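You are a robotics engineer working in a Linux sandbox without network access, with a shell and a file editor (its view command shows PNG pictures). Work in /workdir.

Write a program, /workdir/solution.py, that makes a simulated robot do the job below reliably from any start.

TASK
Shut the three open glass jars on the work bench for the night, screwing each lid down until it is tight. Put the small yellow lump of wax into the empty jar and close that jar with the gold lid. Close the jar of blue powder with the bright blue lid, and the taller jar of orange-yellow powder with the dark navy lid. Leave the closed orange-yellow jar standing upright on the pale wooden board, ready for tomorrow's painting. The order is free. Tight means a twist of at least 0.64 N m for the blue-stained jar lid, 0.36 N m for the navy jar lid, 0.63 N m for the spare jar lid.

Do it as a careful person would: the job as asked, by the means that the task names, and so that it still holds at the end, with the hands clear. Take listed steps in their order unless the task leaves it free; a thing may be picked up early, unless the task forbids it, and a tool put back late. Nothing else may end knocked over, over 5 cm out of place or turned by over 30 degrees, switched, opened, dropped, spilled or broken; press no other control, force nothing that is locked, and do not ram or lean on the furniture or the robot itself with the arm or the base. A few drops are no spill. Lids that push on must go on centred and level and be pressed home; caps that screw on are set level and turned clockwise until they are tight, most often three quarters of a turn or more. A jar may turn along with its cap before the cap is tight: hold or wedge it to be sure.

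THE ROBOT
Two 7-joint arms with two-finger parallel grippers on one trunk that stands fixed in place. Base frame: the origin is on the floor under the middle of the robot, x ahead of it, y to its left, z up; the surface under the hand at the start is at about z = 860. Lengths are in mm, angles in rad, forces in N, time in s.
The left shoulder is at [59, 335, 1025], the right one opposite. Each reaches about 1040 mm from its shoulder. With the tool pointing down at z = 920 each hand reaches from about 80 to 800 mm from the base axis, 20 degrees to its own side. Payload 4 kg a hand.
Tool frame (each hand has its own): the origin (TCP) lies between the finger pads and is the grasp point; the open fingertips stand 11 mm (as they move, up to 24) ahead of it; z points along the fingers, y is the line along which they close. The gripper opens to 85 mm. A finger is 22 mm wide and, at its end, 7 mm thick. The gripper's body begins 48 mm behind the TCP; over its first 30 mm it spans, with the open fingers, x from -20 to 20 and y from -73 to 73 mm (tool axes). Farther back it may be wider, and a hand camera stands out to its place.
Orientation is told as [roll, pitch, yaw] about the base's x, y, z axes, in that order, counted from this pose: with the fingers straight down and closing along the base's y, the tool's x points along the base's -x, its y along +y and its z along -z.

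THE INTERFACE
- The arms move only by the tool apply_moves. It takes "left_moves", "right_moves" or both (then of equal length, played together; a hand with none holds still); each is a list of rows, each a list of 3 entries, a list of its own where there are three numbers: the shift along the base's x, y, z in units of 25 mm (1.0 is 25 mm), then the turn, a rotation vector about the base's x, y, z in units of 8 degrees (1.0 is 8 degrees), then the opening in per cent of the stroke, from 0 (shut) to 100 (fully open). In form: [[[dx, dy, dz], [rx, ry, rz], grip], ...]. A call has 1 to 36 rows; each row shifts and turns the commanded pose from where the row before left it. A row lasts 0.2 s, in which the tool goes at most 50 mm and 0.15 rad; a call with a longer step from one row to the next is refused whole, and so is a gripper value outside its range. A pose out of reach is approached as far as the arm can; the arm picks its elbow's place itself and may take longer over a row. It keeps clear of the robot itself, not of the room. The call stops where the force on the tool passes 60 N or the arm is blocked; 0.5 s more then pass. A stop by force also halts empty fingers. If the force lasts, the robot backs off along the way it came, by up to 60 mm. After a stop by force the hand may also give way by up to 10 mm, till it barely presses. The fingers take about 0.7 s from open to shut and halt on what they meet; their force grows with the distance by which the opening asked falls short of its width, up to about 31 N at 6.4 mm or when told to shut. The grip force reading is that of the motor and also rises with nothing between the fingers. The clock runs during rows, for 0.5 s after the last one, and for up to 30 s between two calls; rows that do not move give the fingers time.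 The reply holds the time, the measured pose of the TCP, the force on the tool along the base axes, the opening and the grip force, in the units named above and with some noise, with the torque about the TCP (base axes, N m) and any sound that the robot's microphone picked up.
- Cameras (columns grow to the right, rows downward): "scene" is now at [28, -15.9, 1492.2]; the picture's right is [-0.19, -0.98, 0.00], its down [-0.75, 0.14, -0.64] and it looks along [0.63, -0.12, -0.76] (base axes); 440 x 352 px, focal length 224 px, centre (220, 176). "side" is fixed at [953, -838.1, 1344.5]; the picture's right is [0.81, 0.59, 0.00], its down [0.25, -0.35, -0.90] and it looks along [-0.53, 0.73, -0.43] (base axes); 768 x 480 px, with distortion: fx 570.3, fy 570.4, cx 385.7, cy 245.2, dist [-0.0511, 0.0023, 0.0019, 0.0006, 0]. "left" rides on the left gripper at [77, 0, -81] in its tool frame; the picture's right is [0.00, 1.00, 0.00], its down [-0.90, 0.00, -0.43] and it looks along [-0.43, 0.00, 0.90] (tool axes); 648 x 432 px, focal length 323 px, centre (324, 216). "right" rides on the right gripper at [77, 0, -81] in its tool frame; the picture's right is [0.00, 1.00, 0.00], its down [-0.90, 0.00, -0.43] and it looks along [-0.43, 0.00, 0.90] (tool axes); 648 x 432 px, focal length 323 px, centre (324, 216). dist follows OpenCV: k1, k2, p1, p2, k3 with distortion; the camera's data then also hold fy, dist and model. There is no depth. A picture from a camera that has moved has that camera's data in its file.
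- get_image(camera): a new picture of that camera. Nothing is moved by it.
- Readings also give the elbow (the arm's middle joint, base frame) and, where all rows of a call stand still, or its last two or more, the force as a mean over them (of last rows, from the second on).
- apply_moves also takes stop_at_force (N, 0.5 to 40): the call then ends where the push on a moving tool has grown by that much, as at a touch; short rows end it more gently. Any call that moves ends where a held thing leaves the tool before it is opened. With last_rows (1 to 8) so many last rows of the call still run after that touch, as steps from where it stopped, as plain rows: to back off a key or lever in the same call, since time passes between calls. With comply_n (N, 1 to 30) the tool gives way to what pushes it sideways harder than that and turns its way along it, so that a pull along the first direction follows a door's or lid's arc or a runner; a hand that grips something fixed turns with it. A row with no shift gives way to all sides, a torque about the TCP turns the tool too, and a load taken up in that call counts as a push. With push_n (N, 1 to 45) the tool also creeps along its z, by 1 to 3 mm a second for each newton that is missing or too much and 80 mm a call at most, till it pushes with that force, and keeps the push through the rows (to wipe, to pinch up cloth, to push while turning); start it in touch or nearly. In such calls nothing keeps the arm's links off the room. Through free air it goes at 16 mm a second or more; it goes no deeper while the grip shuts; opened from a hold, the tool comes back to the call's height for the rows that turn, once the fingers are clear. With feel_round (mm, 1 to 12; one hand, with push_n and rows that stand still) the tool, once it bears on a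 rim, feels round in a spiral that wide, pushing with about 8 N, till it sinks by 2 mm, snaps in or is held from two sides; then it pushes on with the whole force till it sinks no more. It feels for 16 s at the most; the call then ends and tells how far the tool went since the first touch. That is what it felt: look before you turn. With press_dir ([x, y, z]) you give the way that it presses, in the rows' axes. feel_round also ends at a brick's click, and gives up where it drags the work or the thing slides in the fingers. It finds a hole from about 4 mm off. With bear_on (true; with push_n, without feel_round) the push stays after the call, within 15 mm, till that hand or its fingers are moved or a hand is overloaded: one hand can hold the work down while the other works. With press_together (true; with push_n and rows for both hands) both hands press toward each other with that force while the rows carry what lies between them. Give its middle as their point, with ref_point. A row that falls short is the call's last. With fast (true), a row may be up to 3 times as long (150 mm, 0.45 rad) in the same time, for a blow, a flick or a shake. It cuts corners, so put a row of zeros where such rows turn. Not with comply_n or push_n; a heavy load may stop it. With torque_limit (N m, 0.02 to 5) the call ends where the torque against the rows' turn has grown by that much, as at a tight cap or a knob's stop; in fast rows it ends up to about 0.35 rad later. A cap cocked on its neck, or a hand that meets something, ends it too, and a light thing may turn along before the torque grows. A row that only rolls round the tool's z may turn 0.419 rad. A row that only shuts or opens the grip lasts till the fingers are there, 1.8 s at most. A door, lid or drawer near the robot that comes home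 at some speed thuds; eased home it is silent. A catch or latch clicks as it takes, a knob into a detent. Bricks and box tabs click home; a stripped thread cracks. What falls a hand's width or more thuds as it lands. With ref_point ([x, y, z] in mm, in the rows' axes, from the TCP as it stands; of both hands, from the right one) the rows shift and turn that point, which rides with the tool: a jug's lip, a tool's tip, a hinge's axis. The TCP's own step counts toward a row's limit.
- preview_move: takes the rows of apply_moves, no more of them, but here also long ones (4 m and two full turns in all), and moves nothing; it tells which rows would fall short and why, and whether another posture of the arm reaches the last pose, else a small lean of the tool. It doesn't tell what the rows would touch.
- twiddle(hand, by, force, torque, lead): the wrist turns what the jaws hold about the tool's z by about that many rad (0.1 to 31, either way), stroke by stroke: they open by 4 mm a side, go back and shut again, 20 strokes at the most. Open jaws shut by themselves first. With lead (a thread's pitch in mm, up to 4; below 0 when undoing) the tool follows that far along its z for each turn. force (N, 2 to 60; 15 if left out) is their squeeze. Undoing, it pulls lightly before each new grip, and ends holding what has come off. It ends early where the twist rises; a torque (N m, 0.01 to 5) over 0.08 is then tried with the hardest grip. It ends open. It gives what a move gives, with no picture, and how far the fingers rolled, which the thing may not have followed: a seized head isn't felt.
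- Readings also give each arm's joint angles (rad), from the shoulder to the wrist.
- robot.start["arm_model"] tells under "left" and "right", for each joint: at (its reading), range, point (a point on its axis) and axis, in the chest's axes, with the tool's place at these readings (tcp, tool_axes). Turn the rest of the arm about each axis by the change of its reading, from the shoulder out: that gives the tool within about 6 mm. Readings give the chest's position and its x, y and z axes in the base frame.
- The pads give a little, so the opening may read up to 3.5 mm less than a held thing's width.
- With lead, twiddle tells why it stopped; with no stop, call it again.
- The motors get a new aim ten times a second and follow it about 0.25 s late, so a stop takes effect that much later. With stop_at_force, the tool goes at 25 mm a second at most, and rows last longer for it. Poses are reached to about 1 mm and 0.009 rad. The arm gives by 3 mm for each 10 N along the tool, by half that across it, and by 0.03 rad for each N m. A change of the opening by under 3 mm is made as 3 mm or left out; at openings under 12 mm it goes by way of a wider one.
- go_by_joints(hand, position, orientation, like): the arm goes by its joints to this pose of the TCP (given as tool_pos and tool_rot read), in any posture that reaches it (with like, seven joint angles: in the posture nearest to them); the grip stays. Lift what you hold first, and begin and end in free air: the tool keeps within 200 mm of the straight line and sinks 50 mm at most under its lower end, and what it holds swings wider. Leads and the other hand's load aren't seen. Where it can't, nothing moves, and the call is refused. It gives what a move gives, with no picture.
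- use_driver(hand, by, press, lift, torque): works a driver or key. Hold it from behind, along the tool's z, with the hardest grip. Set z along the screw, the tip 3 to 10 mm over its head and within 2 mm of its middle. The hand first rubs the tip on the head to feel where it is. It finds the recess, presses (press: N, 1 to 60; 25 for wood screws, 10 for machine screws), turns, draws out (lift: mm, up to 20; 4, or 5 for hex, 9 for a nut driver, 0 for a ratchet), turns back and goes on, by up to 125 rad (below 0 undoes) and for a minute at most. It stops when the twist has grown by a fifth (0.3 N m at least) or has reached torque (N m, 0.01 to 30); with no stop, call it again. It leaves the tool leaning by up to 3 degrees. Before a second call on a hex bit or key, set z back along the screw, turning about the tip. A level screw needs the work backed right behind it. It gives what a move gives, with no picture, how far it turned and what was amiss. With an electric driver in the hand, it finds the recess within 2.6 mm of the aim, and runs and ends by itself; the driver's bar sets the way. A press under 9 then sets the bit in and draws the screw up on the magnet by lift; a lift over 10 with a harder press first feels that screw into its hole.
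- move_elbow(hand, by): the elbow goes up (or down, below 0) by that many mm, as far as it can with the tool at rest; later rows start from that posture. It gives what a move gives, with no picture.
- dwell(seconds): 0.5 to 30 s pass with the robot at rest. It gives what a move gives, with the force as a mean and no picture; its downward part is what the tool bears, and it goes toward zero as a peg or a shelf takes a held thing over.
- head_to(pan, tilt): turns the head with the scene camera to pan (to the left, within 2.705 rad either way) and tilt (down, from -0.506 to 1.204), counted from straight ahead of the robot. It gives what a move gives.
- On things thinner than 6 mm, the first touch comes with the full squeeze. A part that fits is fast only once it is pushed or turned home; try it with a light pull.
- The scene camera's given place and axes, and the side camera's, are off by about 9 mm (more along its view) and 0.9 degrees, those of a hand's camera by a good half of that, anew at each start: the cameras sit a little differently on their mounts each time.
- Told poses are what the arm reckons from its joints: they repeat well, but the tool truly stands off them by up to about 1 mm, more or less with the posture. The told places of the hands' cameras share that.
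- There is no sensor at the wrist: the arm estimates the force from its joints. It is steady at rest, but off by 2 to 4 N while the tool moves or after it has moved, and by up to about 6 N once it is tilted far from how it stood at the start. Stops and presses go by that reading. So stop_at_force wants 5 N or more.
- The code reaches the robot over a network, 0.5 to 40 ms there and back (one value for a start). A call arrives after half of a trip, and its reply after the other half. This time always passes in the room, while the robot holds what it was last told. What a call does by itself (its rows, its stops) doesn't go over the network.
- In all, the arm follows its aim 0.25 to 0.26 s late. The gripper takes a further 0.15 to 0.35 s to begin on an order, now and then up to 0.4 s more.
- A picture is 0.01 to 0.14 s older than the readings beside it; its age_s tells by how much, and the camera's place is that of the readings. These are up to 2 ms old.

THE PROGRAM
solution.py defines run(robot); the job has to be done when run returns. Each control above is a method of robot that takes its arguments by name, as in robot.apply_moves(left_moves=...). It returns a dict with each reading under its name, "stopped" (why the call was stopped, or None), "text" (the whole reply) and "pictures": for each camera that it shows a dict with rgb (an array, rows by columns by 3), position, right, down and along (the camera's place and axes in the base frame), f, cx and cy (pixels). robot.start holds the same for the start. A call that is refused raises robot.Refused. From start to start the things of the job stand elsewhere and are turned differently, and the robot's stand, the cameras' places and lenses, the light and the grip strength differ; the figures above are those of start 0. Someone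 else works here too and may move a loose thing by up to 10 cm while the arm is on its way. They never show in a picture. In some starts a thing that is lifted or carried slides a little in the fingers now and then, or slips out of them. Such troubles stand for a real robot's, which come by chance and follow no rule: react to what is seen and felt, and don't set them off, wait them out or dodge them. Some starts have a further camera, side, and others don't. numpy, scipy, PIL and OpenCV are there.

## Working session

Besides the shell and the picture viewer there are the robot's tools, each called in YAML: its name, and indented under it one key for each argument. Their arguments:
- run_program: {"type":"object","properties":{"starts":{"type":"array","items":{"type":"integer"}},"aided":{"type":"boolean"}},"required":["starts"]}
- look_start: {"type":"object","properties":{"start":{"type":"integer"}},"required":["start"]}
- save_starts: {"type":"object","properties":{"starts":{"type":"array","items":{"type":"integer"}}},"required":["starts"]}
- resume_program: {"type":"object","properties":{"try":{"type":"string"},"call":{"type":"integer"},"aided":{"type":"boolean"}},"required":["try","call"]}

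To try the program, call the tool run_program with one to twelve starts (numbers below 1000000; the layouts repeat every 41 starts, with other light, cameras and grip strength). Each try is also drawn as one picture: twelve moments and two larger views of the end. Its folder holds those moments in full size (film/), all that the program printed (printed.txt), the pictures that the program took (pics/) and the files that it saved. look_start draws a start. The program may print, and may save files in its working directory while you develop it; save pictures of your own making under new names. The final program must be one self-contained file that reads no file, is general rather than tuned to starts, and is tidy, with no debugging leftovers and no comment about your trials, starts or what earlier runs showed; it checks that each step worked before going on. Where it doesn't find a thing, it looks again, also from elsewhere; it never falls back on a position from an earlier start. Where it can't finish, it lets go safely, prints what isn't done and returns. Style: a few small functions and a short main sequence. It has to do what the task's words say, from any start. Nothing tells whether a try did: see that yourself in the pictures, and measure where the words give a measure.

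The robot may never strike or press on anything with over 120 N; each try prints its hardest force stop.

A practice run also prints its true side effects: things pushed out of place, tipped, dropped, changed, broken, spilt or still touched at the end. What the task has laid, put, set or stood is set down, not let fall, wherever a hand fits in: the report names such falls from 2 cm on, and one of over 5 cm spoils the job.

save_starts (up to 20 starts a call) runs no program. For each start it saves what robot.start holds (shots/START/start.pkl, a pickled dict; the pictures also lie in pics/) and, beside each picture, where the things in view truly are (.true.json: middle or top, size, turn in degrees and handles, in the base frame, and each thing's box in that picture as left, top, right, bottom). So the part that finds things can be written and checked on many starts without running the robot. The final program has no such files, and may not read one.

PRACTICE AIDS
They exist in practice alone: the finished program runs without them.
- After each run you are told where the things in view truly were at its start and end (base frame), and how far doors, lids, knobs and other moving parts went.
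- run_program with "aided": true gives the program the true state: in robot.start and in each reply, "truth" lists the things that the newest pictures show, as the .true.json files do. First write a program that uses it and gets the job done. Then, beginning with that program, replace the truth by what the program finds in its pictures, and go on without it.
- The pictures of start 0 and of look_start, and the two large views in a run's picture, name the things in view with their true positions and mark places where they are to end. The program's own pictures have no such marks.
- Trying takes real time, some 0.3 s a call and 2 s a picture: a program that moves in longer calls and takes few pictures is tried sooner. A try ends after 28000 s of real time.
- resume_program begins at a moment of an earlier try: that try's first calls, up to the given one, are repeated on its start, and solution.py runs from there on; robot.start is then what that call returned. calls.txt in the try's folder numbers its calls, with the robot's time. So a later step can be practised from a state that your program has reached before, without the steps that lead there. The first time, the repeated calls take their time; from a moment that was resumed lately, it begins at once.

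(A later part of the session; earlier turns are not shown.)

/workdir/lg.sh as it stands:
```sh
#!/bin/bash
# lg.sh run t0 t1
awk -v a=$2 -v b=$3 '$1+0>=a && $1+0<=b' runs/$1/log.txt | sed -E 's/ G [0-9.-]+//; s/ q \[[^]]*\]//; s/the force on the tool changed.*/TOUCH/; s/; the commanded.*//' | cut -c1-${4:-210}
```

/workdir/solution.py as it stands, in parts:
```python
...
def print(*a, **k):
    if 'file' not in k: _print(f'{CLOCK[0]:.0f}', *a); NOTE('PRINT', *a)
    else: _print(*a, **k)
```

View /workdir/v/a.png

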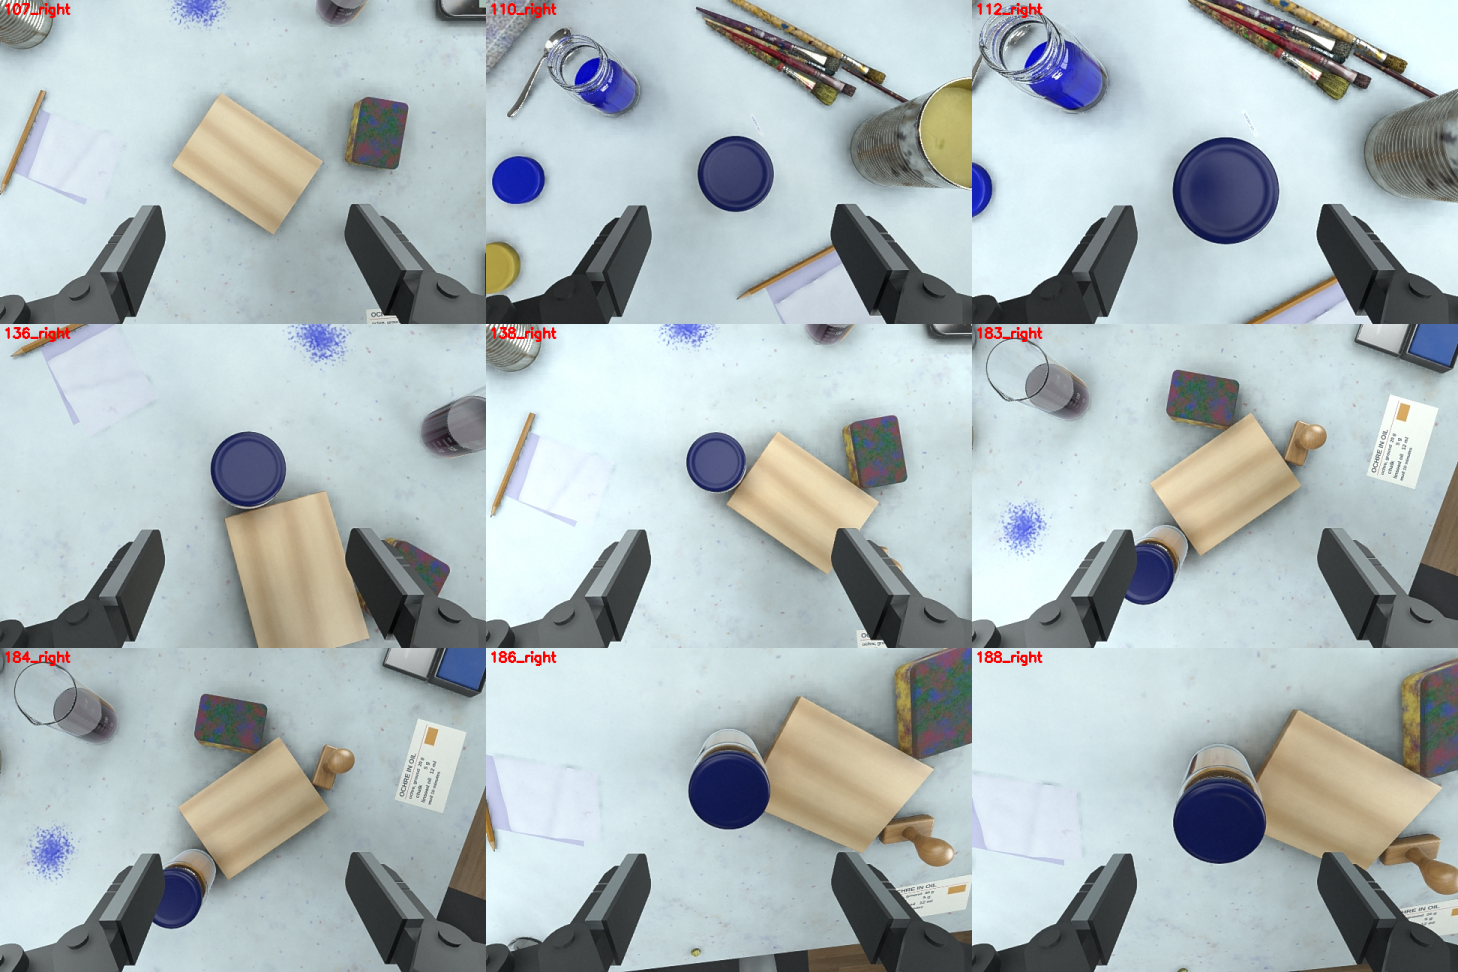

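run_program:
  starts: [304,300,306]
  aided: true

```text
start 304: the program ran to its end; ended at 689 s after 361 calls; force stops 0; side effects: none; picture: runs/041_start304/film.png
truly, at the start (base frame, mm): wax lump middle [275.0, -236.0, 865.0], turned -83.0 degrees; spare jar middle [339.0, 54.0, 903.0], turned 158.0 degrees; blue pigment jar middle [645.0, 282.0, 903.0], turned -72.0 degrees; ochre pigment jar middle [659.0, 90.0, 918.0], turned -10.0 degrees; birch painting panel middle [588.0, -383.0, 869.0], turned 56.0 degrees; spare jar lid middle [380.0, 250.0, 865.0], turned -90.0 degrees; navy jar lid middle [440.0, 0.0, 865.0], turned -90.0 degrees; blue-stained jar lid middle [480.0, 300.0, 865.0], turned -90.0 degrees; white tissue middle [597.0, -124.0, 861.0], its own corners [[568.0, -50.0, 861.0], [527.0, -162.0, 860.0], [625.0, -198.0, 860.0], [666.0, -86.0, 862.0]], 100% lying open; lilac tissue middle [599.0, -103.0, 860.0], its own corners [[577.0, -26.0, 860.0], [526.0, -135.0, 860.0], [621.0, -179.0, 860.0], [672.0, -71.0, 860.0]], 100% lying open; pencil middle [621.0, -42.0, 863.0], turned 157.0 degrees
truly, at the end (base frame, mm): wax lump middle [326.0, 36.0, 872.0], turned 57.0 degrees; spare jar middle [339.0, 56.0, 903.0], turned 149.0 degrees; blue pigment jar middle [646.0, 280.0, 903.0], turned -92.0 degrees; ochre pigment jar middle [592.0, -378.0, 936.0], turned -19.0 degrees; birch painting panel middle [588.0, -383.0, 869.0], turned 56.0 degrees; navy jar lid middle [592.0, -378.0, 991.0], turned 163.0 degrees; batch stamp middle [480.0, -570.0, 899.0], turned -90.0 degrees; blue-stained jar lid middle [646.0, 280.0, 943.0], turned 161.0 degrees; recipe card middle [330.0, -630.0, 860.0], its own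 corners [[288.0, -569.0, 860.0], [296.0, -696.0, 860.0], [372.0, -691.0, 860.0], [363.0, -564.0, 860.0]], 100% lying open; pigment spoon middle [600.0, 375.0, 867.0], turned 5.0 degrees; spare jar lid middle [339.0, 56.0, 943.0], turned 177.0 degrees; granite grinding slab middle [615.0, 535.0, 870.0], turned -87.0 degrees; weighing dish middle [400.0, 690.0, 875.0], turned -90.0 degrees; sponge middle [630.0, -570.0, 876.0]
truly, parts that move: right hot plate heat dial turns from 210 (shut) to 0 (open) degrees: 210 at the start, 210 to 210 on the way, 210 at the end; left hot plate heat dial turns from 210 (shut) to 0 (open) degrees: 210 at the start, 210 to 210 on the way, 210 at the end
186 The navy lid is tight: 1.05 N m felt, 0.36 N m wanted.
400 The gold lid is tight: 1.12 N m felt, 0.63 N m wanted.
434 While trying to put the jar with the wax back: the empty jar slid down in the fingers.
669 The bright blue lid is tight: 1.05 N m felt, 0.64 N m wanted.

start 300: the program ran to its end; ended at 657 s after 371 calls; force stops 0; side effects: none; picture: runs/041_start300/film.png
truly, at the start (base frame, mm): wax lump middle [408.0, -344.0, 865.0], turned -19.0 degrees; spare jar middle [324.0, 57.0, 903.0], turned -59.0 degrees; blue pigment jar middle [644.0, 208.0, 903.0], turned -83.0 degrees; ochre pigment jar middle [614.0, 95.0, 918.0], turned -63.0 degrees; birch painting panel middle [862.0, -416.0, 869.0], turned -101.0 degrees; navy jar lid middle [490.0, -50.0, 865.0], turned -90.0 degrees; white tissue middle [647.0, -174.0, 861.0], its own corners [[618.0, -100.0, 861.0], [577.0, -212.0, 860.0], [675.0, -248.0, 860.0], [716.0, -136.0, 862.0]], 100% lying open; lilac tissue middle [649.0, -153.0, 860.0], its own corners [[627.0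, -76.0, 860.0], [576.0, -185.0, 860.0], [671.0, -229.0, 860.0], [722.0, -121.0, 860.0]], 100% lying open; spare jar lid middle [430.0, 200.0, 865.0], turned -90.0 degrees; pencil middle [671.0, -92.0, 863.0], turned 157.0 degrees; dried dye root middle [635.0, 94.0, 952.0], turned -93.0 degrees; blue-stained jar lid middle [530.0, 250.0, 865.0], turned -90.0 degrees
truly, at the end (base frame, mm): wax lump middle [345.0, 60.0, 870.0], turned -125.0 degrees; spare jar middle [325.0, 57.0, 903.0], turned -75.0 degrees; blue pigment jar middle [645.0, 208.0, 903.0], turned -92.0 degrees; ochre pigment jar middle [865.0, -421.0, 936.0], turned -65.0 degrees; birch painting panel middle [862.0, -416.0, 869.0], turned -101.0 degrees; weighing dish middle [450.0, 640.0, 875.0], turned -90.0 degrees; batch stamp middle [530.0, -620.0, 899.0], turned -90.0 degrees; blue-stained jar lid middle [645.0, 208.0, 943.0], turned 161.0 degrees; spare jar lid middle [325.0, 57.0, 943.0], turned 165.0 degrees; recipe card middle [380.0, -680.0, 860.0], its own corners [[338.0, -619.0, 860.0], [346.0, -746.0, 860.0], [422.0, -741.0, 860.0], [413.0, -614.0, 860.0]], 100% lying open
truly, parts that move: right hot plate heat dial turns from 210 (shut) to 0 (open) degrees: 210 at the start, 210 to 210 on the way, 210 at the end; left hot plate heat dial turns from 210 (shut) to 0 (open) degrees: 210 at the start, 210 to 210 on the way, 210 at the end; timer dial turns from 0 (shut) to 355 (open) degrees: 0 at the start, 0 to 0 on the way, 0 at the end
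206 The navy lid is tight: 0.77 N m felt, 0.36 N m wanted.
446 The gold lid is tight: 0.85 N m felt, 0.63 N m wanted.
609 The bright blue lid is tight: 0.98 N m felt, 0.64 N m wanted.

start 306: the program ran to its end; ended at 713 s after 371 calls; force stops 0; side effects: none; picture: runs/041_start306/film.png
truly, at the start (base frame, mm): wax lump middle [323.0, -188.0, 865.0], turned -85.0 degrees; spare jar middle [351.0, 1.0, 903.0], turned 150.0 degrees; blue pigment jar middle [691.0, 268.0, 903.0], turned -85.0 degrees; ochre pigment jar middle [630.0, 172.0, 918.0], turned 53.0 degrees; birch painting panel middle [617.0, -306.0, 869.0], turned -37.0 degrees; spare jar lid middle [430.0, 250.0, 865.0], turned -90.0 degrees; blue-stained jar lid middle [530.0, 300.0, 865.0], turned -90.0 degrees; navy jar lid middle [490.0, 0.0, 865.0], turned -90.0 degrees; pigment spoon middle [650.0, 375.0, 867.0], turned 5.0 degrees; white tissue middle [647.0, -124.0, 861.0], its own corners [[618.0, -50.0, 861.0], [577.0, -162.0, 860.0], [675.0, -198.0, 860.0], [716.0, -86.0, 862.0]], 100% lying open; lilac tissue middle [649.0, -103.0, 860.0], its own corners [[627.0, -26.0, 860.0], [576.0, -135.0, 860.0], [671.0, -179.0, 860.0], [722.0, -71.0, 860.0]], 100% lying open
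truly, at the end (base frame, mm): wax lump middle [349.0, 9.0, 870.0], turned -63.0 degrees; spare jar middle [352.0, 1.0, 903.0], turned 150.0 degrees; blue pigment jar middle [692.0, 265.0, 903.0], turned -98.0 degrees; ochre pigment jar middle [622.0, -309.0, 936.0], turned 51.0 degrees; birch painting panel middle [617.0, -306.0, 869.0], turned -37.0 degrees; navy jar lid middle [622.0, -309.0, 991.0], turned 177.0 degrees; batch stamp middle [530.0, -570.0, 899.0], turned -90.0 degrees; recipe card middle [380.0, -630.0, 860.0], its own corners [[338.0, -569.0, 860.0], [346.0, -696.0, 860.0], [422.0, -691.0, 860.0], [413.0, -564.0, 860.0]], 100% lying open; blue-stained jar lid middle [692.0, 265.0, 943.0], turned 159.0 degrees; weighing dish middle [450.0, 690.0, 875.0], turned -90.0 degrees
truly, parts that move: right hot plate heat dial turns from 210 (shut) to 0 (open) degrees: 210 at the start, 210 to 210 on the way, 210 at the end
192 While trying to close the orange-yellow jar: the navy lid is not over its jar.
347 The navy lid is tight: 0.93 N m felt, 0.36 N m wanted.
564 The gold lid is tight: 1.10 N m felt, 0.63 N m wanted.
691 The bright blue lid is tight: 1.15 N m felt, 0.64 N m wanted.
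```

```bash
cd /workdir; cat > t_peek.py <<'E'
import numpy as np
def run(robot):
    s=robot.start
    for k in s:
        if k.startswith(('left','right')) and 'joint' not in k and 'elbow' not in k: print(k,s[k])
    print(s.get('stopped'), s.get('text','')[-300:])
    for cam in ('left','right','scene'):
        r=robot.get_image(camera=cam)
        for t in r.get('truth',[]):
            if any(w in t['name'] for w in ('ochre','birch','blue')): print(cam,t['name'],t['centre'],t.get('yaw'),t.get('tilt'))
E
cp t_peek.py solution.py; ./lg.sh 041_start304 200 235 170; ./lg.sh 041_start306 150 200 200
```

```text
 205.6 r go_by 0 [560.1, -381.5, 1127.5] [0.0, 25.0] gap 85.3 F [-0.8, -0.4, 1.5] 
 205.6   LOC spot board | board [591.4, -378.5, 860.0] fit 0.77 err [3.4, 4.5, 0.0]
 210.2 r go_by 0 [629.5, 89.1, 1070.7] [-0.0, 30.0] gap 85.3 F [-0.7, -2.1, 1.4] 
 210.2   LOC spot orange-yellow jar capped | orange-yellow jar [658.5, 89.7, 860.0] fit 0.94 err [-0.5, 0.7, 0.0]
 211.3 r apply 2 [640.4, 89.3, 1015.1] [-0.0, 30.0] gap 85.3 F [-1.6, -1.2, 2.5] 
 211.3   LOC spot orange-yellow jar capped | orange-yellow jar [658.2, 89.7, 860.0] fit 0.95 err [-0.8, 0.7, 0.0]
 214.9 r apply 15 [655.3, 88.9, 946.5] [-0.0, 30.0] gap 85.3 F [-1.2, -1.1, 2.0] 
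 216.4 r apply 3 [655.5, 89.6, 946.3] [-0.0, 30.0] gap 67.0 F [-1.1, -1.2, 2.3] 
 219.8 r apply 3 [655.0, 90.6, 991.5] [-0.0, 30.0] gap 67.0 F [-0.8, -1.6, -1.1] 
 219.8    ~ ochre pigment jar [659.0, 89.0, 918.0] -> [658.0, 90.0, 963.0] -14.0 0
 219.8    ~ navy jar lid [659.0, 89.0, 973.0] -> [658.0, 90.0, 1018.0] 168.0 0
 220.7 r apply 2 [652.1, 65.6, 991.5] [-0.0, 30.0] gap 67.0 F [-0.3, -0.7, -2.3] 
 220.7    ~ ochre pigment jar [658.0, 90.0, 963.0] -> [655.0, 65.0, 963.0] -14.0 0
 220.7    ~ navy jar lid [658.0, 90.0, 1018.0] -> [655.0, 65.0, 1018.0] 168.0 0
 221.6 r apply 2 [648.3, 43.1, 990.9] [-0.0, 30.0] gap 67.0 F [-0.7, -1.0, -1.9] 
 221.6    ~ ochre pigment jar [655.0, 65.0, 963.0] -> [652.0, 43.0, 963.0] -14.0 0
 221.6    ~ navy jar lid [655.0, 65.0, 1018.0] -> [652.0, 43.0, 1018.0] 168.0 0
 222.5 r apply 2 [643.1, 5.1, 991.5] [-0.0, 30.0] gap 67.0 F [-1.4, -1.9, -0.8] 
 222.5    ~ ochre pigment jar [652.0, 43.0, 963.0] -> [646.0, 5.0, 963.0] -14.0 0
 222.5    ~ navy jar lid [652.0, 43.0, 1018.0] -> [646.0, 5.0, 1018.0] 168.0 0
 223.4 r apply 2 [637.8, -34.3, 990.5] [-0.0, 30.0] gap 67.0 F [-0.8, -1.5, -1.9] 
 223.4    ~ ochre pigment jar [646.0, 5.0, 963.0] -> [641.0, -35.0, 962.0] -14.0 0
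 223.4    ~ navy jar lid [646.0, 5.0, 1018.0] -> [641.0, -35.0, 1017.0] 168.0 0
 224.4 r apply 2 [631.4, -70.9, 991.3] [0.0, 30.0] gap 67.0 F [-1.6, -0.5, -1.5] 
 224.4    ~ ochre pigment jar [641.0, -35.0, 962.0] -> [635.0, -71.0, 963.0] -14.0 0
 224.4    ~ navy jar lid [641.0, -35.0, 1017.0] -> [635.0, -71.0, 1018.0] 168.0 0
 225.5 r apply 2 [627.2, -110.3, 990.5] [-0.0, 30.0] gap 67.0 F [-1.1, -0.5, -1.8] 
 225.5    ~ ochre pigment jar [635.0, -71.0, 963.0] -> [631.0, -111.0, 962.0] -14.0 0
 225.5    ~ navy jar lid [635.0, -71.0, 1018.0] -> [631.0, -111.0, 1017.0] 168.0 0
 226.4 r apply 2 [621.0, -148.3, 991.7] [0.0, 30.0] gap 67.0 F [-1.3, -0.4, -0.9] 
 226.4    ~ ochre pigment jar [631.0, -111.0, 962.0] -> [624.0, -149.0, 963.0] -14.0 0
 226.4    ~ navy jar lid [631.0, -111.0, 1017.0] -> [624.0, -149.0, 1019.0] 168.0 0
 227.3 r apply 2 [615.4, -187.6, 991.1] [0.0, 30.0] gap 67.0 F [-1.0, -0.9, -1.1] 
 227.3    ~ ochre pigment jar [624.0, -149.0, 963.0] -> [619.0, -188.0, 963.0] -14.0 1
 227.3    ~ navy jar lid [624.0, -149.0, 1019.0] -> [618.0, -188.0, 1018.0] 168.0 1
 228.2 r apply 2 [610.5, -224.8, 990.7] [-0.0, 30.0] gap 67.0 F [-1.0, 0.1, -1.9] 
 228.2    ~ ochre pigment jar [619.0, -188.0, 963.0] -> [614.0, -226.0, 962.0] -15.0 0
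 228.2    ~ navy jar lid [618.0, -188.0, 1018.0] -> [613.0, -226.0, 1018.0] 167.0 0
 229.2 r apply 2 [604.6, -264.5, 991.6] [0.0, 30.0] gap 66.2 F [-0.8, -1.7, -1.5] 
 229.2    ~ ochre pigment jar [614.0, -226.0, 962.0] -> [607.0, -265.0, 961.0] -19.0 0
 229.2    ~ navy jar lid [613.0, -226.0, 1018.0] -> [607.0, -265.0, 1016.0] 163.0 0
 230.3 r apply 2 [598.5, -301.3, 990.9] [0.0, 30.0] gap 66.2 F [-0.7, -1.1, -2.0] 
 230.3    ~ ochre pigment jar [607.0, -265.0, 961.0] -> [602.0, -302.0, 960.0] -19.0 1
 230.3    ~ navy jar lid [607.0, -265.0, 1016.0] -> [601.0, -302.0, 1016.0] 163.0 1
 231.2 r apply 2 [595.0, -340.4, 991.2] [0.0, 30.0] gap 66.2 F [-0.3, -1.1, -2.1] 
 231.2    ~ ochre pigment jar [602.0, -302.0, 960.0] -> [598.0, -341.0, 961.0] -19.0 1
 231.2    ~ navy jar lid [601.0, -302.0, 1016.0] -> [597.0, -341.0, 1016.0] 163.0 1
 232.1 r apply 2 [587.8, -378.3, 990.5] [-0.0, 30.0] gap 66.2 F [0.5, -1.1, -0.7] 
 232.1    ~ ochre pigment jar [598.0, -341.0, 961.0] -> [590.0, -379.0, 960.0] -19.0 1
 232.1    ~ navy jar lid [597.0, -341.0, 1016.0] -> [590.0, -379.0, 1015.0] 163.0 1
 232.8 r apply 1 [588.4, -378.4, 984.6] [-0.0, 30.0] gap 66.2 F [0.1, -0.7, -0.9] 
 232.8    ~ ochre pigment jar [590.0, -379.0, 960.0] -> [591.0, -379.0, 954.0] -19.0 0
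 232.8    ~ navy jar lid [590.0, -379.0, 1015.0] -> [591.0, -379.0, 1009.0] 163.0 0
 150.3 l apply 9 [444.4, 136.6, 1015.4] [90.0, -0.0] gap 62.4 F [-0.4, -0.3, 1.9] 
 150.3    ~ navy jar lid [491.0, 0.0, 891.0] -> [445.0, 136.0, 1001.0] -90.0 0
 152.6 l apply 9 [629.3, 172.6, 1015.1] [90.0, -0.0] gap 62.4 F [0.0, -1.2, 1.6] 
 152.6    ~ navy jar lid [445.0, 136.0, 1001.0] -> [630.0, 172.0, 1000.0] -90.0 1
 153.3 l apply 1 [629.2, 172.6, 1010.8] [90.0, 0.0] gap 62.4 F [-0.2, -2.2, 2.1] 
 153.3    ~ navy jar lid [630.0, 172.0, 1000.0] -> [630.0, 172.0, 996.0] -90.0 1
 153.3   LID navy lid vs seat [0.5, 0.7, 19.7] lean [-0.3, -0.6] agree 0.87 err [-0.5, 1.1, -0.0] (144.0, 54.0, [630.0, 172.0, 996.0], 1, [630.0, 172.0, 918.0])
 154.5 l apply 3 [628.3, 171.7, 1000.5] [90.0, 0.0] gap 62.4 F [-0.2, -1.4, 1.4] 
 154.5    ~ navy jar lid [630.0, 172.0, 996.0] -> [629.0, 172.0, 986.0] -90.0 1
 154.5   LID navy lid vs seat [-0.4, -0.0, 9.3] lean [-0.5, -0.5] agree 0.9 err [-0.3, 0.3, -0.4] (144.0, 54.0, [629.0, 172.0, 986.0], 1, [630.0, 172.0, 918.0])
 156.5 l apply 11 [628.6, 171.9, 991.2] [90.0, 0.0] gap 62.4 F [-0.6, -0.8, 0.4] stopped in row 7 (left hand): TOUCH
 156.5    ~ navy jar lid [629.0, 172.0, 986.0] -> [629.0, 172.0, 976.0] -90.0 0
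 157.8 l apply 4 [628.8, 172.0, 991.1] [90.0, 0.0] gap 62.4 F [-0.6, 0.7, 5.5] 
 157.8   LID navy lid vs seat [-0.3, 0.8, -0.3] lean [-0.7, -0.0] agree 0.9 err [-0.3, 1.2, -0.0] (143.0, 53.0, [629.0, 172.0, 976.0], 0, [630.0, 172.0, 918.0])
 160.3 l apply 10 [629.1, 172.1, 989.7] [44.0, 0.0] gap 62.4 F [0.8, -0.7, 4.2] 
 161.8 l apply 3 [628.4, 171.6, 987.7] [44.0, 0.0] gap 76.7 F [-0.6, -0.9, 1.3] 
 165.8 l apply 17 [628.4, 171.5, 981.7] [136.0, 0.0] gap 76.4 F [-0.7, -0.9, 1.3] 
 166.6 l apply 1 [629.5, 172.5, 983.4] [135.0, 0.0] gap 76.4 F [-0.5, -0.7, 1.0] 
 166.6   TW 0.26 (189.0, 53.0, [630.0, 172.0, 975.0], 0, [630.0, 172.0, 918.0])
 168.6 l apply 3 [628.7, 172.2, 984.1] [135.0, 0.0] gap 63.6 F [-0.8, -3.3, 1.1] 
 171.3 l apply 11 [629.0, 172.0, 983.3] [105.0, 0.0] gap 63.6 F [-0.3, -2.7, 0.2] 
 173.2 l apply 3 [629.0, 172.1, 983.3] [102.0, 0.0] gap 63.6 F [-0.4, -1.9, 0.9] 
 173.2   TW 0.46 (222.0, 53.0, [630.0, 172.0, 974.0], 0, [630.0, 172.0, 918.0])
 174.3 l apply 3 [629.2, 172.1, 983.8] [99.0, 0.0] gap 63.6 F [-0.4, -2.0, -1.0] 
 174.3   TW 0.64 (225.0, 53.0, [630.0, 172.0, 974.0], 0, [630.0, 172.0, 919.0])
 175.4 l apply 3 [629.2, 172.1, 983.2] [97.0, 0.0] gap 63.6 F [-0.7, -2.1, -0.4] 
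 175.4   TW 0.71 (227.0, 53.0, [630.0, 172.0, 974.0], 0, [630.0, 172.0, 918.0])
 176.6 l apply 3 [629.2, 172.1, 983.6] [95.0, 0.0] gap 63.6 F [-0.1, -2.2, -1.4] 
 176.6   TW 0.7 (229.0, 53.0, [630.0, 172.0, 974.0], 0, [630.0, 172.0, 919.0])
 177.7 l apply 3 [629.3, 172.1, 983.1] [93.0, 0.0] gap 63.6 F [0.1, -2.4, -0.8] 
 177.7   TW 0.66 (231.0, 53.0, [630.0, 172.0, 974.0], 0, [630.0, 172.0, 918.0])
 178.8 l apply 3 [629.3, 172.1, 983.5] [91.0, 0.0] gap 63.6 F [-0.2, -2.7, -0.9] 
 178.8   TW 0.54 (233.0, 53.0, [630.0, 172.0, 974.0], 0, [630.0, 172.0, 919.0])
 179.9 l apply 3 [629.2, 172.6, 983.2] [89.0, -0.0] gap 63.6 F [1.2, -2.9, -1.8] 
 179.9   TW 0.9 (233.0, 52.0, [629.0, 172.0, 974.0], 0, [630.0, 172.0, 918.0])
 181.0 l apply 3 [629.6, 172.9, 983.1] [87.0, -0.0] gap 63.6 F [-0.2, -2.2, -0.2] 
 181.0   TW 0.82 (233.0, 52.0, [630.0, 172.0, 973.0], 0, [630.0, 172.0, 918.0])
 182.1 l apply 3 [629.5, 171.8, 983.3] [84.0, 0.0] gap 63.6 F [-0.8, -1.6, -0.5] 
 182.1   TW 0.74 (234.0, 53.0, [630.0, 172.0, 973.0], 0, [630.0, 172.0, 918.0])
 183.2 l apply 3 [629.5, 171.7, 983.4] [82.0, 0.0] gap 63.3 F [-1.2, -2.3, 0.0] 
 183.2   TW 0.48 (234.0, 53.0, [630.0, 172.0, 973.0], 0, [630.0, 172.0, 918.0])
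 184.3 l apply 3 [629.4, 171.8, 983.7] [79.0, -0.0] gap 62.7 F [-1.4, -3.2, -1.2] 
 184.3   TW 0.6 (234.0, 53.0, [630.0, 172.0, 973.0], 0, [630.0, 172.0, 918.0])
 185.4 l apply 3 [629.8, 172.2, 983.8] [77.0, 0.0] gap 62.4 F [-1.8, -2.4, -0.7] 
 185.4   TW 0.81 (233.0, 52.0, [630.0, 172.0, 973.0], 0, [630.0, 172.0, 918.0])
 186.6 l apply 3 [629.7, 172.4, 983.9] [75.0, 0.0] gap 62.4 F [0.0, -2.3, -1.5] 
 186.6   TW 1.04 (233.0, 51.0, [630.0, 172.0, 973.0], 0, [630.0, 172.0, 918.0])
 187.7 l apply 3 [629.7, 172.1, 983.9] [73.0, -0.0] gap 61.9 F [-0.2, -3.0, -1.1] 
 187.7   TW 0.88 (234.0, 50.0, [630.0, 171.0, 973.0], 0, [630.0, 171.0, 918.0])
 188.8 l apply 3 [630.0, 172.3, 983.8] [72.0, -0.0] gap 62.4 F [1.1, -2.4, -1.2] 
 188.8   TW 1.17 (234.0, 49.0, [630.0, 171.0, 973.0], 0, [630.0, 171.0, 918.0])
 191.1 l apply 3 [628.8, 172.4, 983.6] [70.0, -0.0] gap 85.1 F [-0.8, -0.2, -1.2] 
 192.0 l apply 2 [628.6, 172.3, 1018.6] [70.0, -0.0] gap 85.1 F [-0.6, -0.9, -1.2] 
 192.0   LID navy lid vs seat [1.1, -2.3, -0.8] lean [-3.1, -3.9] agree 0.52 err [0.2, 0.1, 2.5] (234.0, 51.0, [630.0, 170.0, 973.0], 0, [630.0, 170.0, 918.0])
 192.0 PRINT While trying to close the orange-yellow jar: the navy lid is not over its jar.
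 192.9 l apply 2 [629.3, 172.5, 1069.4] [70.0, -0.0] gap 85.1 F [-1.7, -2.2, -1.0] 
 199.9 l go_by 0 [370.1, 399.7, 1200.1] [-10.0, 28.0] gap 85.1 F [-0.8, -0.6, -0.8] 
```

resume_program:
  try: "040_start304"
  call: 106
  aided: true

```text
start 304: the program ran to its end; ended at 234 s after 3 calls; force stops 0; side effects: panel was pushed out of place; ochre jar is still touched; picture: runs/042_start304/film.png
truly, at the start (base frame, mm): wax lump middle [275.0, -236.0, 865.0], turned -83.0 degrees; spare jar middle [339.0, 54.0, 903.0], turned 158.0 degrees; blue pigment jar middle [645.0, 282.0, 903.0], turned -72.0 degrees; ochre pigment jar middle [659.0, 90.0, 918.0], turned -10.0 degrees; birch painting panel middle [588.0, -383.0, 869.0], turned 56.0 degrees; spare jar lid middle [380.0, 250.0, 865.0], turned -90.0 degrees; navy jar lid middle [440.0, 0.0, 865.0], turned -90.0 degrees; blue-stained jar lid middle [480.0, 300.0, 865.0], turned -90.0 degrees; white tissue middle [597.0, -124.0, 861.0], its own corners [[568.0, -50.0, 861.0], [527.0, -162.0, 860.0], [625.0, -198.0, 860.0], [666.0, -86.0, 862.0]], 100% lying open; lilac tissue middle [599.0, -103.0, 860.0], its own corners [[577.0, -26.0, 860.0], [526.0, -135.0, 860.0], [621.0, -179.0, 860.0], [672.0, -71.0, 860.0]], 100% lying open; pencil middle [621.0, -42.0, 863.0], turned 157.0 degrees
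truly, at the end (base frame, mm): wax lump middle [275.0, -236.0, 865.0], turned -83.0 degrees; spare jar middle [339.0, 54.0, 903.0], turned 158.0 degrees; blue pigment jar middle [645.0, 282.0, 903.0], turned -72.0 degrees; ochre pigment jar middle [600.0, -371.0, 935.0], turned -12.0 degrees; birch painting panel middle [561.0, -478.0, 869.0], turned 54.0 degrees; navy jar lid middle [589.0, -380.0, 989.0], turned 168.0 degrees; sponge middle [632.0, -582.0, 876.0]; batch stamp middle [479.0, -572.0, 899.0], turned -90.0 degrees; white tissue middle [597.0, -124.0, 861.0], its own corners [[568.0, -50.0, 861.0], [527.0, -162.0, 860.0], [625.0, -198.0, 860.0], [666.0, -86.0, 862.0]], 100% lying open; beaker of brush water middle [830.0, -520.0, 907.0], turned -90.0 degrees; lilac tissue middle [599.0, -103.0, 860.0], its own corners [[577.0, -26.0, 860.0], [526.0, -135.0, 860.0], [621.0, -179.0, 860.0], [672.0, -71.0, 860.0]], 100% lying open; pencil middle [621.0, -42.0, 863.0], turned 157.0 degrees; blue-stained jar lid middle [480.0, 300.0, 865.0], turned -90.0 degrees; spare jar lid middle [380.0, 250.0, 865.0], turned -90.0 degrees; recipe card middle [330.0, -630.0, 860.0], its own corners [[288.0, -569.0, 860.0], [296.0, -696.0, 860.0], [372.0, -691.0, 860.0], [363.0, -564.0, 860.0]], 100% lying open; tin of yellow wax middle [811.0, -42.0, 918.0], turned -90.0 degrees
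truly, parts that move: right hot plate heat dial turns from 210 (shut) to 0 (open) degrees: 210 at the start, 210 to 210 on the way, 210 at the end; left hot plate heat dial turns from 210 (shut) to 0 (open) degrees: 210 at the start, 210 to 210 on the way, 210 at the end
left_tool_pos [370.2, 400.2, 1200.0]
left_tool_rot [0.004, 0.489, 2.965]
left_wrist_force [1.1, 1.0, -0.2]
left_torque [-0.21, 0.22, -0.15]
left_finger_gap 85.3
left_grip_force 0.0
right_tool_pos [588.1, -379.7, 988.9]
right_tool_rot [0.003, 0.52, -2.444]
right_wrist_force [0.2, 0.2, -3.6]
right_torque [0.17, -0.09, 0.04]
right_finger_gap 64.1
right_grip_force 30.0
None [-0.578, 0.421, -0.323, 1.684, -0.422, 0.805, 1.255]
right_elbow: [199.0, -426.9, 1410.1]
right joints allow a turn about the tool's z of: [4.712, -3.142]
chest position: [-0.0, 0.0, 1024.9]
chest axes: [[1.0, 0.0, -0.0001], [0.0, 1.0, -0.0001], [0.0001, 0.0001, 1.0]]
head pan, tilt: [-0.098, 0.949]
left blue pigment jar [645.0, 282.0, 903.0] -72.0 0
left ochre pigment jar [600.0, -371.0, 935.0] -12.0 15
left birch painting panel [561.0, -478.0, 869.0] 54.0 0
left blue-stained jar lid [480.0, 300.0, 865.0] -90.0 0
right blue pigment jar [645.0, 282.0, 903.0] -72.0 0
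right ochre pigment jar [600.0, -371.0, 935.0] -12.0 15
right birch painting panel [561.0, -478.0, 869.0] 54.0 0
right blue-stained jar lid [480.0, 300.0, 865.0] -90.0 0
scene blue pigment jar [645.0, 282.0, 903.0] -72.0 0
scene ochre pigment jar [600.0, -371.0, 935.0] -12.0 15
scene birch painting panel [561.0, -478.0, 869.0] 54.0 0
scene blue-stained jar lid [480.0, 300.0, 865.0] -90.0 0
```

resume_program:
  try: "040_start304"
  call: 92
  aided: true

```text
start 304: the program ran to its end; ended at 219 s after 3 calls; force stops 0; side effects: ochre jar is still touched; picture: runs/043_start304/film.png
truly, at the start (base frame, mm): wax lump middle [275.0, -236.0, 865.0], turned -83.0 degrees; spare jar middle [339.0, 54.0, 903.0], turned 158.0 degrees; blue pigment jar middle [645.0, 282.0, 903.0], turned -72.0 degrees; ochre pigment jar middle [659.0, 90.0, 918.0], turned -10.0 degrees; birch painting panel middle [588.0, -383.0, 869.0], turned 56.0 degrees; spare jar lid middle [380.0, 250.0, 865.0], turned -90.0 degrees; navy jar lid middle [440.0, 0.0, 865.0], turned -90.0 degrees; blue-stained jar lid middle [480.0, 300.0, 865.0], turned -90.0 degrees; white tissue middle [597.0, -124.0, 861.0], its own corners [[568.0, -50.0, 861.0], [527.0, -162.0, 860.0], [625.0, -198.0, 860.0], [666.0, -86.0, 862.0]], 100% lying open; lilac tissue middle [599.0, -103.0, 860.0], its own corners [[577.0, -26.0, 860.0], [526.0, -135.0, 860.0], [621.0, -179.0, 860.0], [672.0, -71.0, 860.0]], 100% lying open; pencil middle [621.0, -42.0, 863.0], turned 157.0 degrees
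truly, at the end (base frame, mm): wax lump middle [275.0, -236.0, 865.0], turned -83.0 degrees; spare jar middle [339.0, 54.0, 903.0], turned 158.0 degrees; blue pigment jar middle [645.0, 282.0, 903.0], turned -72.0 degrees; ochre pigment jar middle [659.0, 91.0, 918.0], turned -13.0 degrees; birch painting panel middle [588.0, -383.0, 869.0], turned 56.0 degrees; navy jar lid middle [659.0, 91.0, 973.0], turned 167.0 degrees; typed paper slip middle [730.0, 109.0, 860.0], its own corners [[734.0, 126.0, 860.0], [721.0, 95.0, 860.0], [726.0, 93.0, 860.0], [739.0, 124.0, 860.0]], 100% lying open; pencil middle [621.0, -42.0, 863.0], turned 157.0 degrees; wide bristle brush middle [807.0, 150.0, 865.0], turned -83.0 degrees; red flat brush middle [822.0, 132.0, 865.0], turned -78.0 degrees; thin wooden brush middle [823.0, 165.0, 863.0], turned -75.0 degrees; tin of yellow wax middle [811.0, -42.0, 918.0], turned -90.0 degrees; purple flat brush middle [830.0, 173.0, 865.0], turned -74.0 degrees; lilac tissue middle [599.0, -103.0, 860.0], its own corners [[577.0, -26.0, 860.0], [526.0, -135.0, 860.0], [621.0, -179.0, 860.0], [672.0, -71.0, 860.0]], 100% lying open; wooden bristle brush middle [859.0, 151.0, 865.0], turned -80.0 degrees; white tissue middle [597.0, -124.0, 861.0], its own corners [[568.0, -50.0, 861.0], [527.0, -162.0, 860.0], [625.0, -198.0, 860.0], [666.0, -86.0, 862.0]], 100% lying open
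truly, parts that move: right hot plate heat dial turns from 210 (shut) to 0 (open) degrees: 210 at the start, 210 to 210 on the way, 210 at the end; left hot plate heat dial turns from 210 (shut) to 0 (open) degrees: 210 at the start, 210 to 210 on the way, 210 at the end
left_tool_pos [370.1, 400.2, 1200.1]
left_tool_rot [0.004, 0.489, 2.965]
left_wrist_force [-0.5, 1.1, 0.7]
left_mean force [-0.49, 1.07, 0.68]
left_torque [-0.16, 0.02, -0.08]
left_finger_gap 85.3
left_grip_force 0.0
right_tool_pos [655.6, 89.1, 946.3]
right_tool_rot [0.005, 0.529, -2.442]
right_wrist_force [0.0, -0.5, 2.1]
right_mean force [-0.03, -0.31, 2.21]
right_torque [-0.04, 0.05, 0.28]
right_finger_gap 65.5
right_grip_force 30.9
None ht_joint angles: [0.571, 0.74, -0.037, 1.23, -0.042, 0.646, 0.134]
right_elbow: [302.2, -181.8, 1336.1]
right joints allow a turn about the tool's z of: [3.84, -3.491]
chest position: [-0.1, -0.1, 1024.9]
chest axes: [[1.0, 0.0, 0.0], [0.0, 1.0, 0.0], [0.0, 0.0, 1.0]]
head pan, tilt: [-0.098, 0.949]
left blue pigment jar [645.0, 282.0, 903.0] -72.0 0
left ochre pigment jar [659.0, 91.0, 918.0] -13.0 0
left birch painting panel [588.0, -383.0, 869.0] 56.0 0
right blue pigment jar [645.0, 282.0, 903.0] -72.0 0
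right ochre pigment jar [659.0, 91.0, 918.0] -13.0 0
right birch painting panel [588.0, -383.0, 869.0] 56.0 0
scene blue pigment jar [645.0, 282.0, 903.0] -72.0 0
scene ochre pigment jar [659.0, 91.0, 918.0] -13.0 0
scene birch painting panel [588.0, -383.0, 869.0] 56.0 0
```

```bash
cd /workdir; grep -h -B1 -A4 "slid down\|slipped out" runs/03[34]_*/log.txt runs/041_*/log.txt | grep -v "LOC\|~" | sed -E 's/ q \[[^]]*\]//' | cut -c1-140 | head -70
```

```text
 127.0 r apply 3 [862.3, -133.5, 990.6] [30.0, 42.0] gap 56.4 G 30.4 F [2.5, 0.6, 0.1] 
 127.0 PRINT While trying to close the orange-yellow jar: the orange-yellow jar slid down in the fingers.
 128.7 r apply 2 [862.1, -133.3, 1025.1] [30.0, 42.0] gap 56.4 G 29.8 F [2.1, 1.1, -4.8] 
 129.6 r apply 1 [854.2, -152.7, 1025.3] [30.0, 42.0] gap 55.9 G 29.5 F [3.4, 0.3, -4.0] 
--
 761.5 l apply 3 [653.3, 148.3, 942.9] [-20.0, 30.0] gap 63.7 G 30.6 F [-0.1, -2.4, 2.5] 
 761.5 PRINT While trying to put the blue jar back: the blue jar slid down in the fingers.
 762.7 l apply 11 [653.2, 148.5, 942.9] [-20.0, 30.0] gap 63.7 G 30.2 F [0.8, -0.9, 0.3] stopped in row 3 (left hand): the force on the tool
 764.4 l apply 3 [653.4, 149.0, 942.9] [-20.0, 30.0] gap 84.8 G 0.0 F [1.1, 1.0, -0.8] 
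 765.5 l apply 3 [639.2, 154.6, 1013.2] [-20.0, 30.0] gap 84.8 G 0.2 F [2.0, -1.3, -1.4] 
 766.4 l apply 2 [627.5, 158.2, 1069.2] [-20.0, 30.0] gap 84.8 G 0.1 F [-0.6, -1.3, 0.5] 
--
 416.5 l apply 3 [480.4, 89.3, 948.0] [-90.0, 0.0] gap 55.5 G 23.6 F [-1.3, 1.5, -0.5] 
 416.5 PRINT While trying to put the wax into the empty jar: the empty jar slid down in the fingers.
 418.2 l apply 2 [480.4, 89.3, 972.0] [-90.0, 0.0] gap 55.5 G 22.8 F [-0.1, 0.0, -2.4] 
 419.1 l apply 2 [452.5, 77.1, 975.6] [-90.0, 0.0] gap 55.5 G 22.6 F [-0.6, 2.5, -3.6] 
--
 295.7 l apply 3 [750.9, 77.2, 948.5] [-30.0, 15.0] gap 54.4 G 41.7 F [-0.8, -0.7, 0.7] 
 295.7 PRINT While trying to put the wax into the empty jar: the empty jar slid down in the fingers.
 296.9 l apply 12 [750.5, 76.9, 948.5] [-30.0, 15.0] gap 54.4 G 41.4 F [-0.1, -0.5, 0.1] stopped in row 4 (left hand): the force on the tool
 298.7 l apply 3 [750.5, 76.9, 948.5] [-30.0, 15.0] gap 84.8 G 0.1 F [0.0, -1.0, -0.1] 
 299.8 l apply 3 [739.2, 82.4, 1018.3] [-30.0, 15.0] gap 84.8 G 0.2 F [-0.9, -1.2, -0.2] 
 300.8 l apply 2 [715.1, 91.7, 1069.7] [-30.0, 15.0] gap 84.8 G 0.1 F [-0.2, -1.2, -0.7] 
--
 450.8 l apply 3 [897.6, 219.0, 1012.1] [20.0, 42.0] gap 0.0 G 20.2 F [1.2, 1.4, 2.7] 
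 450.8 PRINT While trying to close the blue jar: the blue jar slipped out of the fingers.
 452.1 l apply 3 [897.6, 219.0, 1012.1] [20.0, 42.0] gap 6.0 G 0.0 F [1.2, 1.4, 2.7] 
 453.3 l apply 3 [878.6, 213.9, 1069.9] [20.0, 42.0] gap 6.0 G 0.0 F [0.5, 0.9, 3.0] 
 455.4 l apply 3 [878.8, 213.5, 1070.1] [20.0, 42.0] gap 84.8 G 0.0 F [0.4, 0.5, 2.5] 
 460.2 l go_by 0 [369.7, 400.0, 1199.8] [-10.0, 28.0] gap 84.8 G 0.0 F [1.7, 3.5, 2.6] 
--
 712.8 l apply 3 [648.2, 200.7, 1003.1] [20.0, 42.0] gap 16.5 G 0.0 F [-0.8, 1.9, 2.9] stopped in row 1 (left hand): the held thing left the
 712.8 PRINT While trying to put the blue jar back: the blue jar slipped out of the fingers.
 714.5 l apply 3 [648.1, 200.6, 1003.1] [20.0, 42.0] gap 38.5 G 0.0 F [-0.8, 1.9, 2.9] 
 715.6 l apply 3 [628.5, 193.2, 1069.8] [20.0, 42.0] gap 38.5 G 0.1 F [0.0, 1.7, 2.2] 
 717.7 l apply 3 [628.6, 193.2, 1070.1] [20.0, 42.0] gap 85.2 G 0.0 F [-0.1, 2.0, 3.2] 
 724.1 l go_by 0 [370.1, 400.0, 1200.5] [-10.0, 28.0] gap 85.2 G 0.0 F [0.2, 2.0, 0.9] 
--
 260.5 r apply 3 [468.7, 105.5, 984.2] [20.0, 30.0] gap 62.1 G 27.5 F [3.9, 4.2, 4.2] 
 260.5 PRINT While trying to stand the orange-yellow jar on the board: the orange-yellow jar slid down in the fingers.
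 262.3 r apply 2 [469.4, 104.4, 1005.2] [20.0, 30.0] gap 61.1 G 24.9 F [2.4, 0.9, -3.0] 
 263.2 r apply 1 [475.2, 119.8, 1009.8] [20.0, 31.0] gap 61.1 G 24.4 F [1.3, 1.1, -3.9] 
--
 463.4 PRINT While trying to put the wax into the empty jar: the wax slipped out of the fingers.
 464.9 l apply 3 [588.6, 93.2, 1021.5] [70.0, -0.0] gap 6.1 G 0.0 F [0.1, -0.6, -0.4] 
 465.8 l apply 2 [588.7, 92.9, 1070.4] [70.0, -0.0] gap 6.1 G 0.2 F [-1.2, -0.6, 1.2] 
 467.8 l apply 3 [588.7, 92.9, 1070.2] [70.0, -0.0] gap 85.1 G 0.0 F [-0.8, -0.8, 0.3] 
 475.1 l go_by 0 [369.5, 399.7, 1200.3] [-10.0, 28.0] gap 85.1 G 0.1 F [1.2, 0.5, 1.1] 
--
 322.6 r apply 3 [523.7, -76.9, 1022.2] [-10.0, 0.0] gap 0.0 G 28.0 F [0.5, -0.8, -0.3] 
 322.6 PRINT While trying to put the wax into the empty jar: the wax slipped out of the fingers.
 324.2 r apply 3 [523.7, -76.9, 1022.1] [-10.0, 0.0] gap 6.0 G 0.0 F [0.6, -0.7, -0.3] 
 325.1 r apply 2 [523.6, -76.6, 1070.1] [-10.0, 1.0] gap 6.0 G 0.1 F [1.0, -0.9, -0.6] 
 327.2 r apply 3 [523.6, -76.6, 1070.0] [-10.0, 1.0] gap 85.2 G 0.1 F [0.7, -0.3, 0.1] 
 331.9 r go_by 0 [370.1, -400.1, 1200.8] [10.0, 28.0] gap 85.2 G 0.1 F [1.7, 0.5, 0.6] 
--
 768.7 l apply 3 [981.3, 245.6, 992.9] [10.0, 54.0] gap 0.0 G 27.9 F [-0.9, 0.4, -1.3] 
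 768.7 PRINT While trying to close the blue jar: the blue jar slipped out of the fingers.
 770.2 l apply 3 [981.3, 245.7, 992.9] [10.0, 54.0] gap 6.0 G 0.0 F [-0.9, 0.7, -1.3] 
 771.5 l apply 3 [951.5, 240.6, 1070.0] [10.0, 54.0] gap 6.0 G 0.1 F [0.0, 0.3, -0.3] 
 773.6 l apply 3 [951.0, 240.6, 1070.1] [10.0, 54.0] gap 84.8 G 0.1 F [-1.1, -0.3, -2.1] 
 778.1 l go_by 0 [370.0, 399.9, 1199.8] [-10.0, 28.0] gap 84.8 G 0.1 F [-0.8, 1.8, 0.0] 
--
 434.3 l apply 3 [449.2, 99.0, 947.1] [-30.0, 0.0] gap 60.5 G 29.7 F [-1.1, -0.1, -3.6] 
 434.3 PRINT While trying to put the jar with the wax back: the empty jar slid down in the fingers.
 436.6 l apply 2 [448.2, 99.3, 971.9] [-30.0, 0.0] gap 60.5 G 29.4 F [-1.3, 1.5, -2.6] 
```

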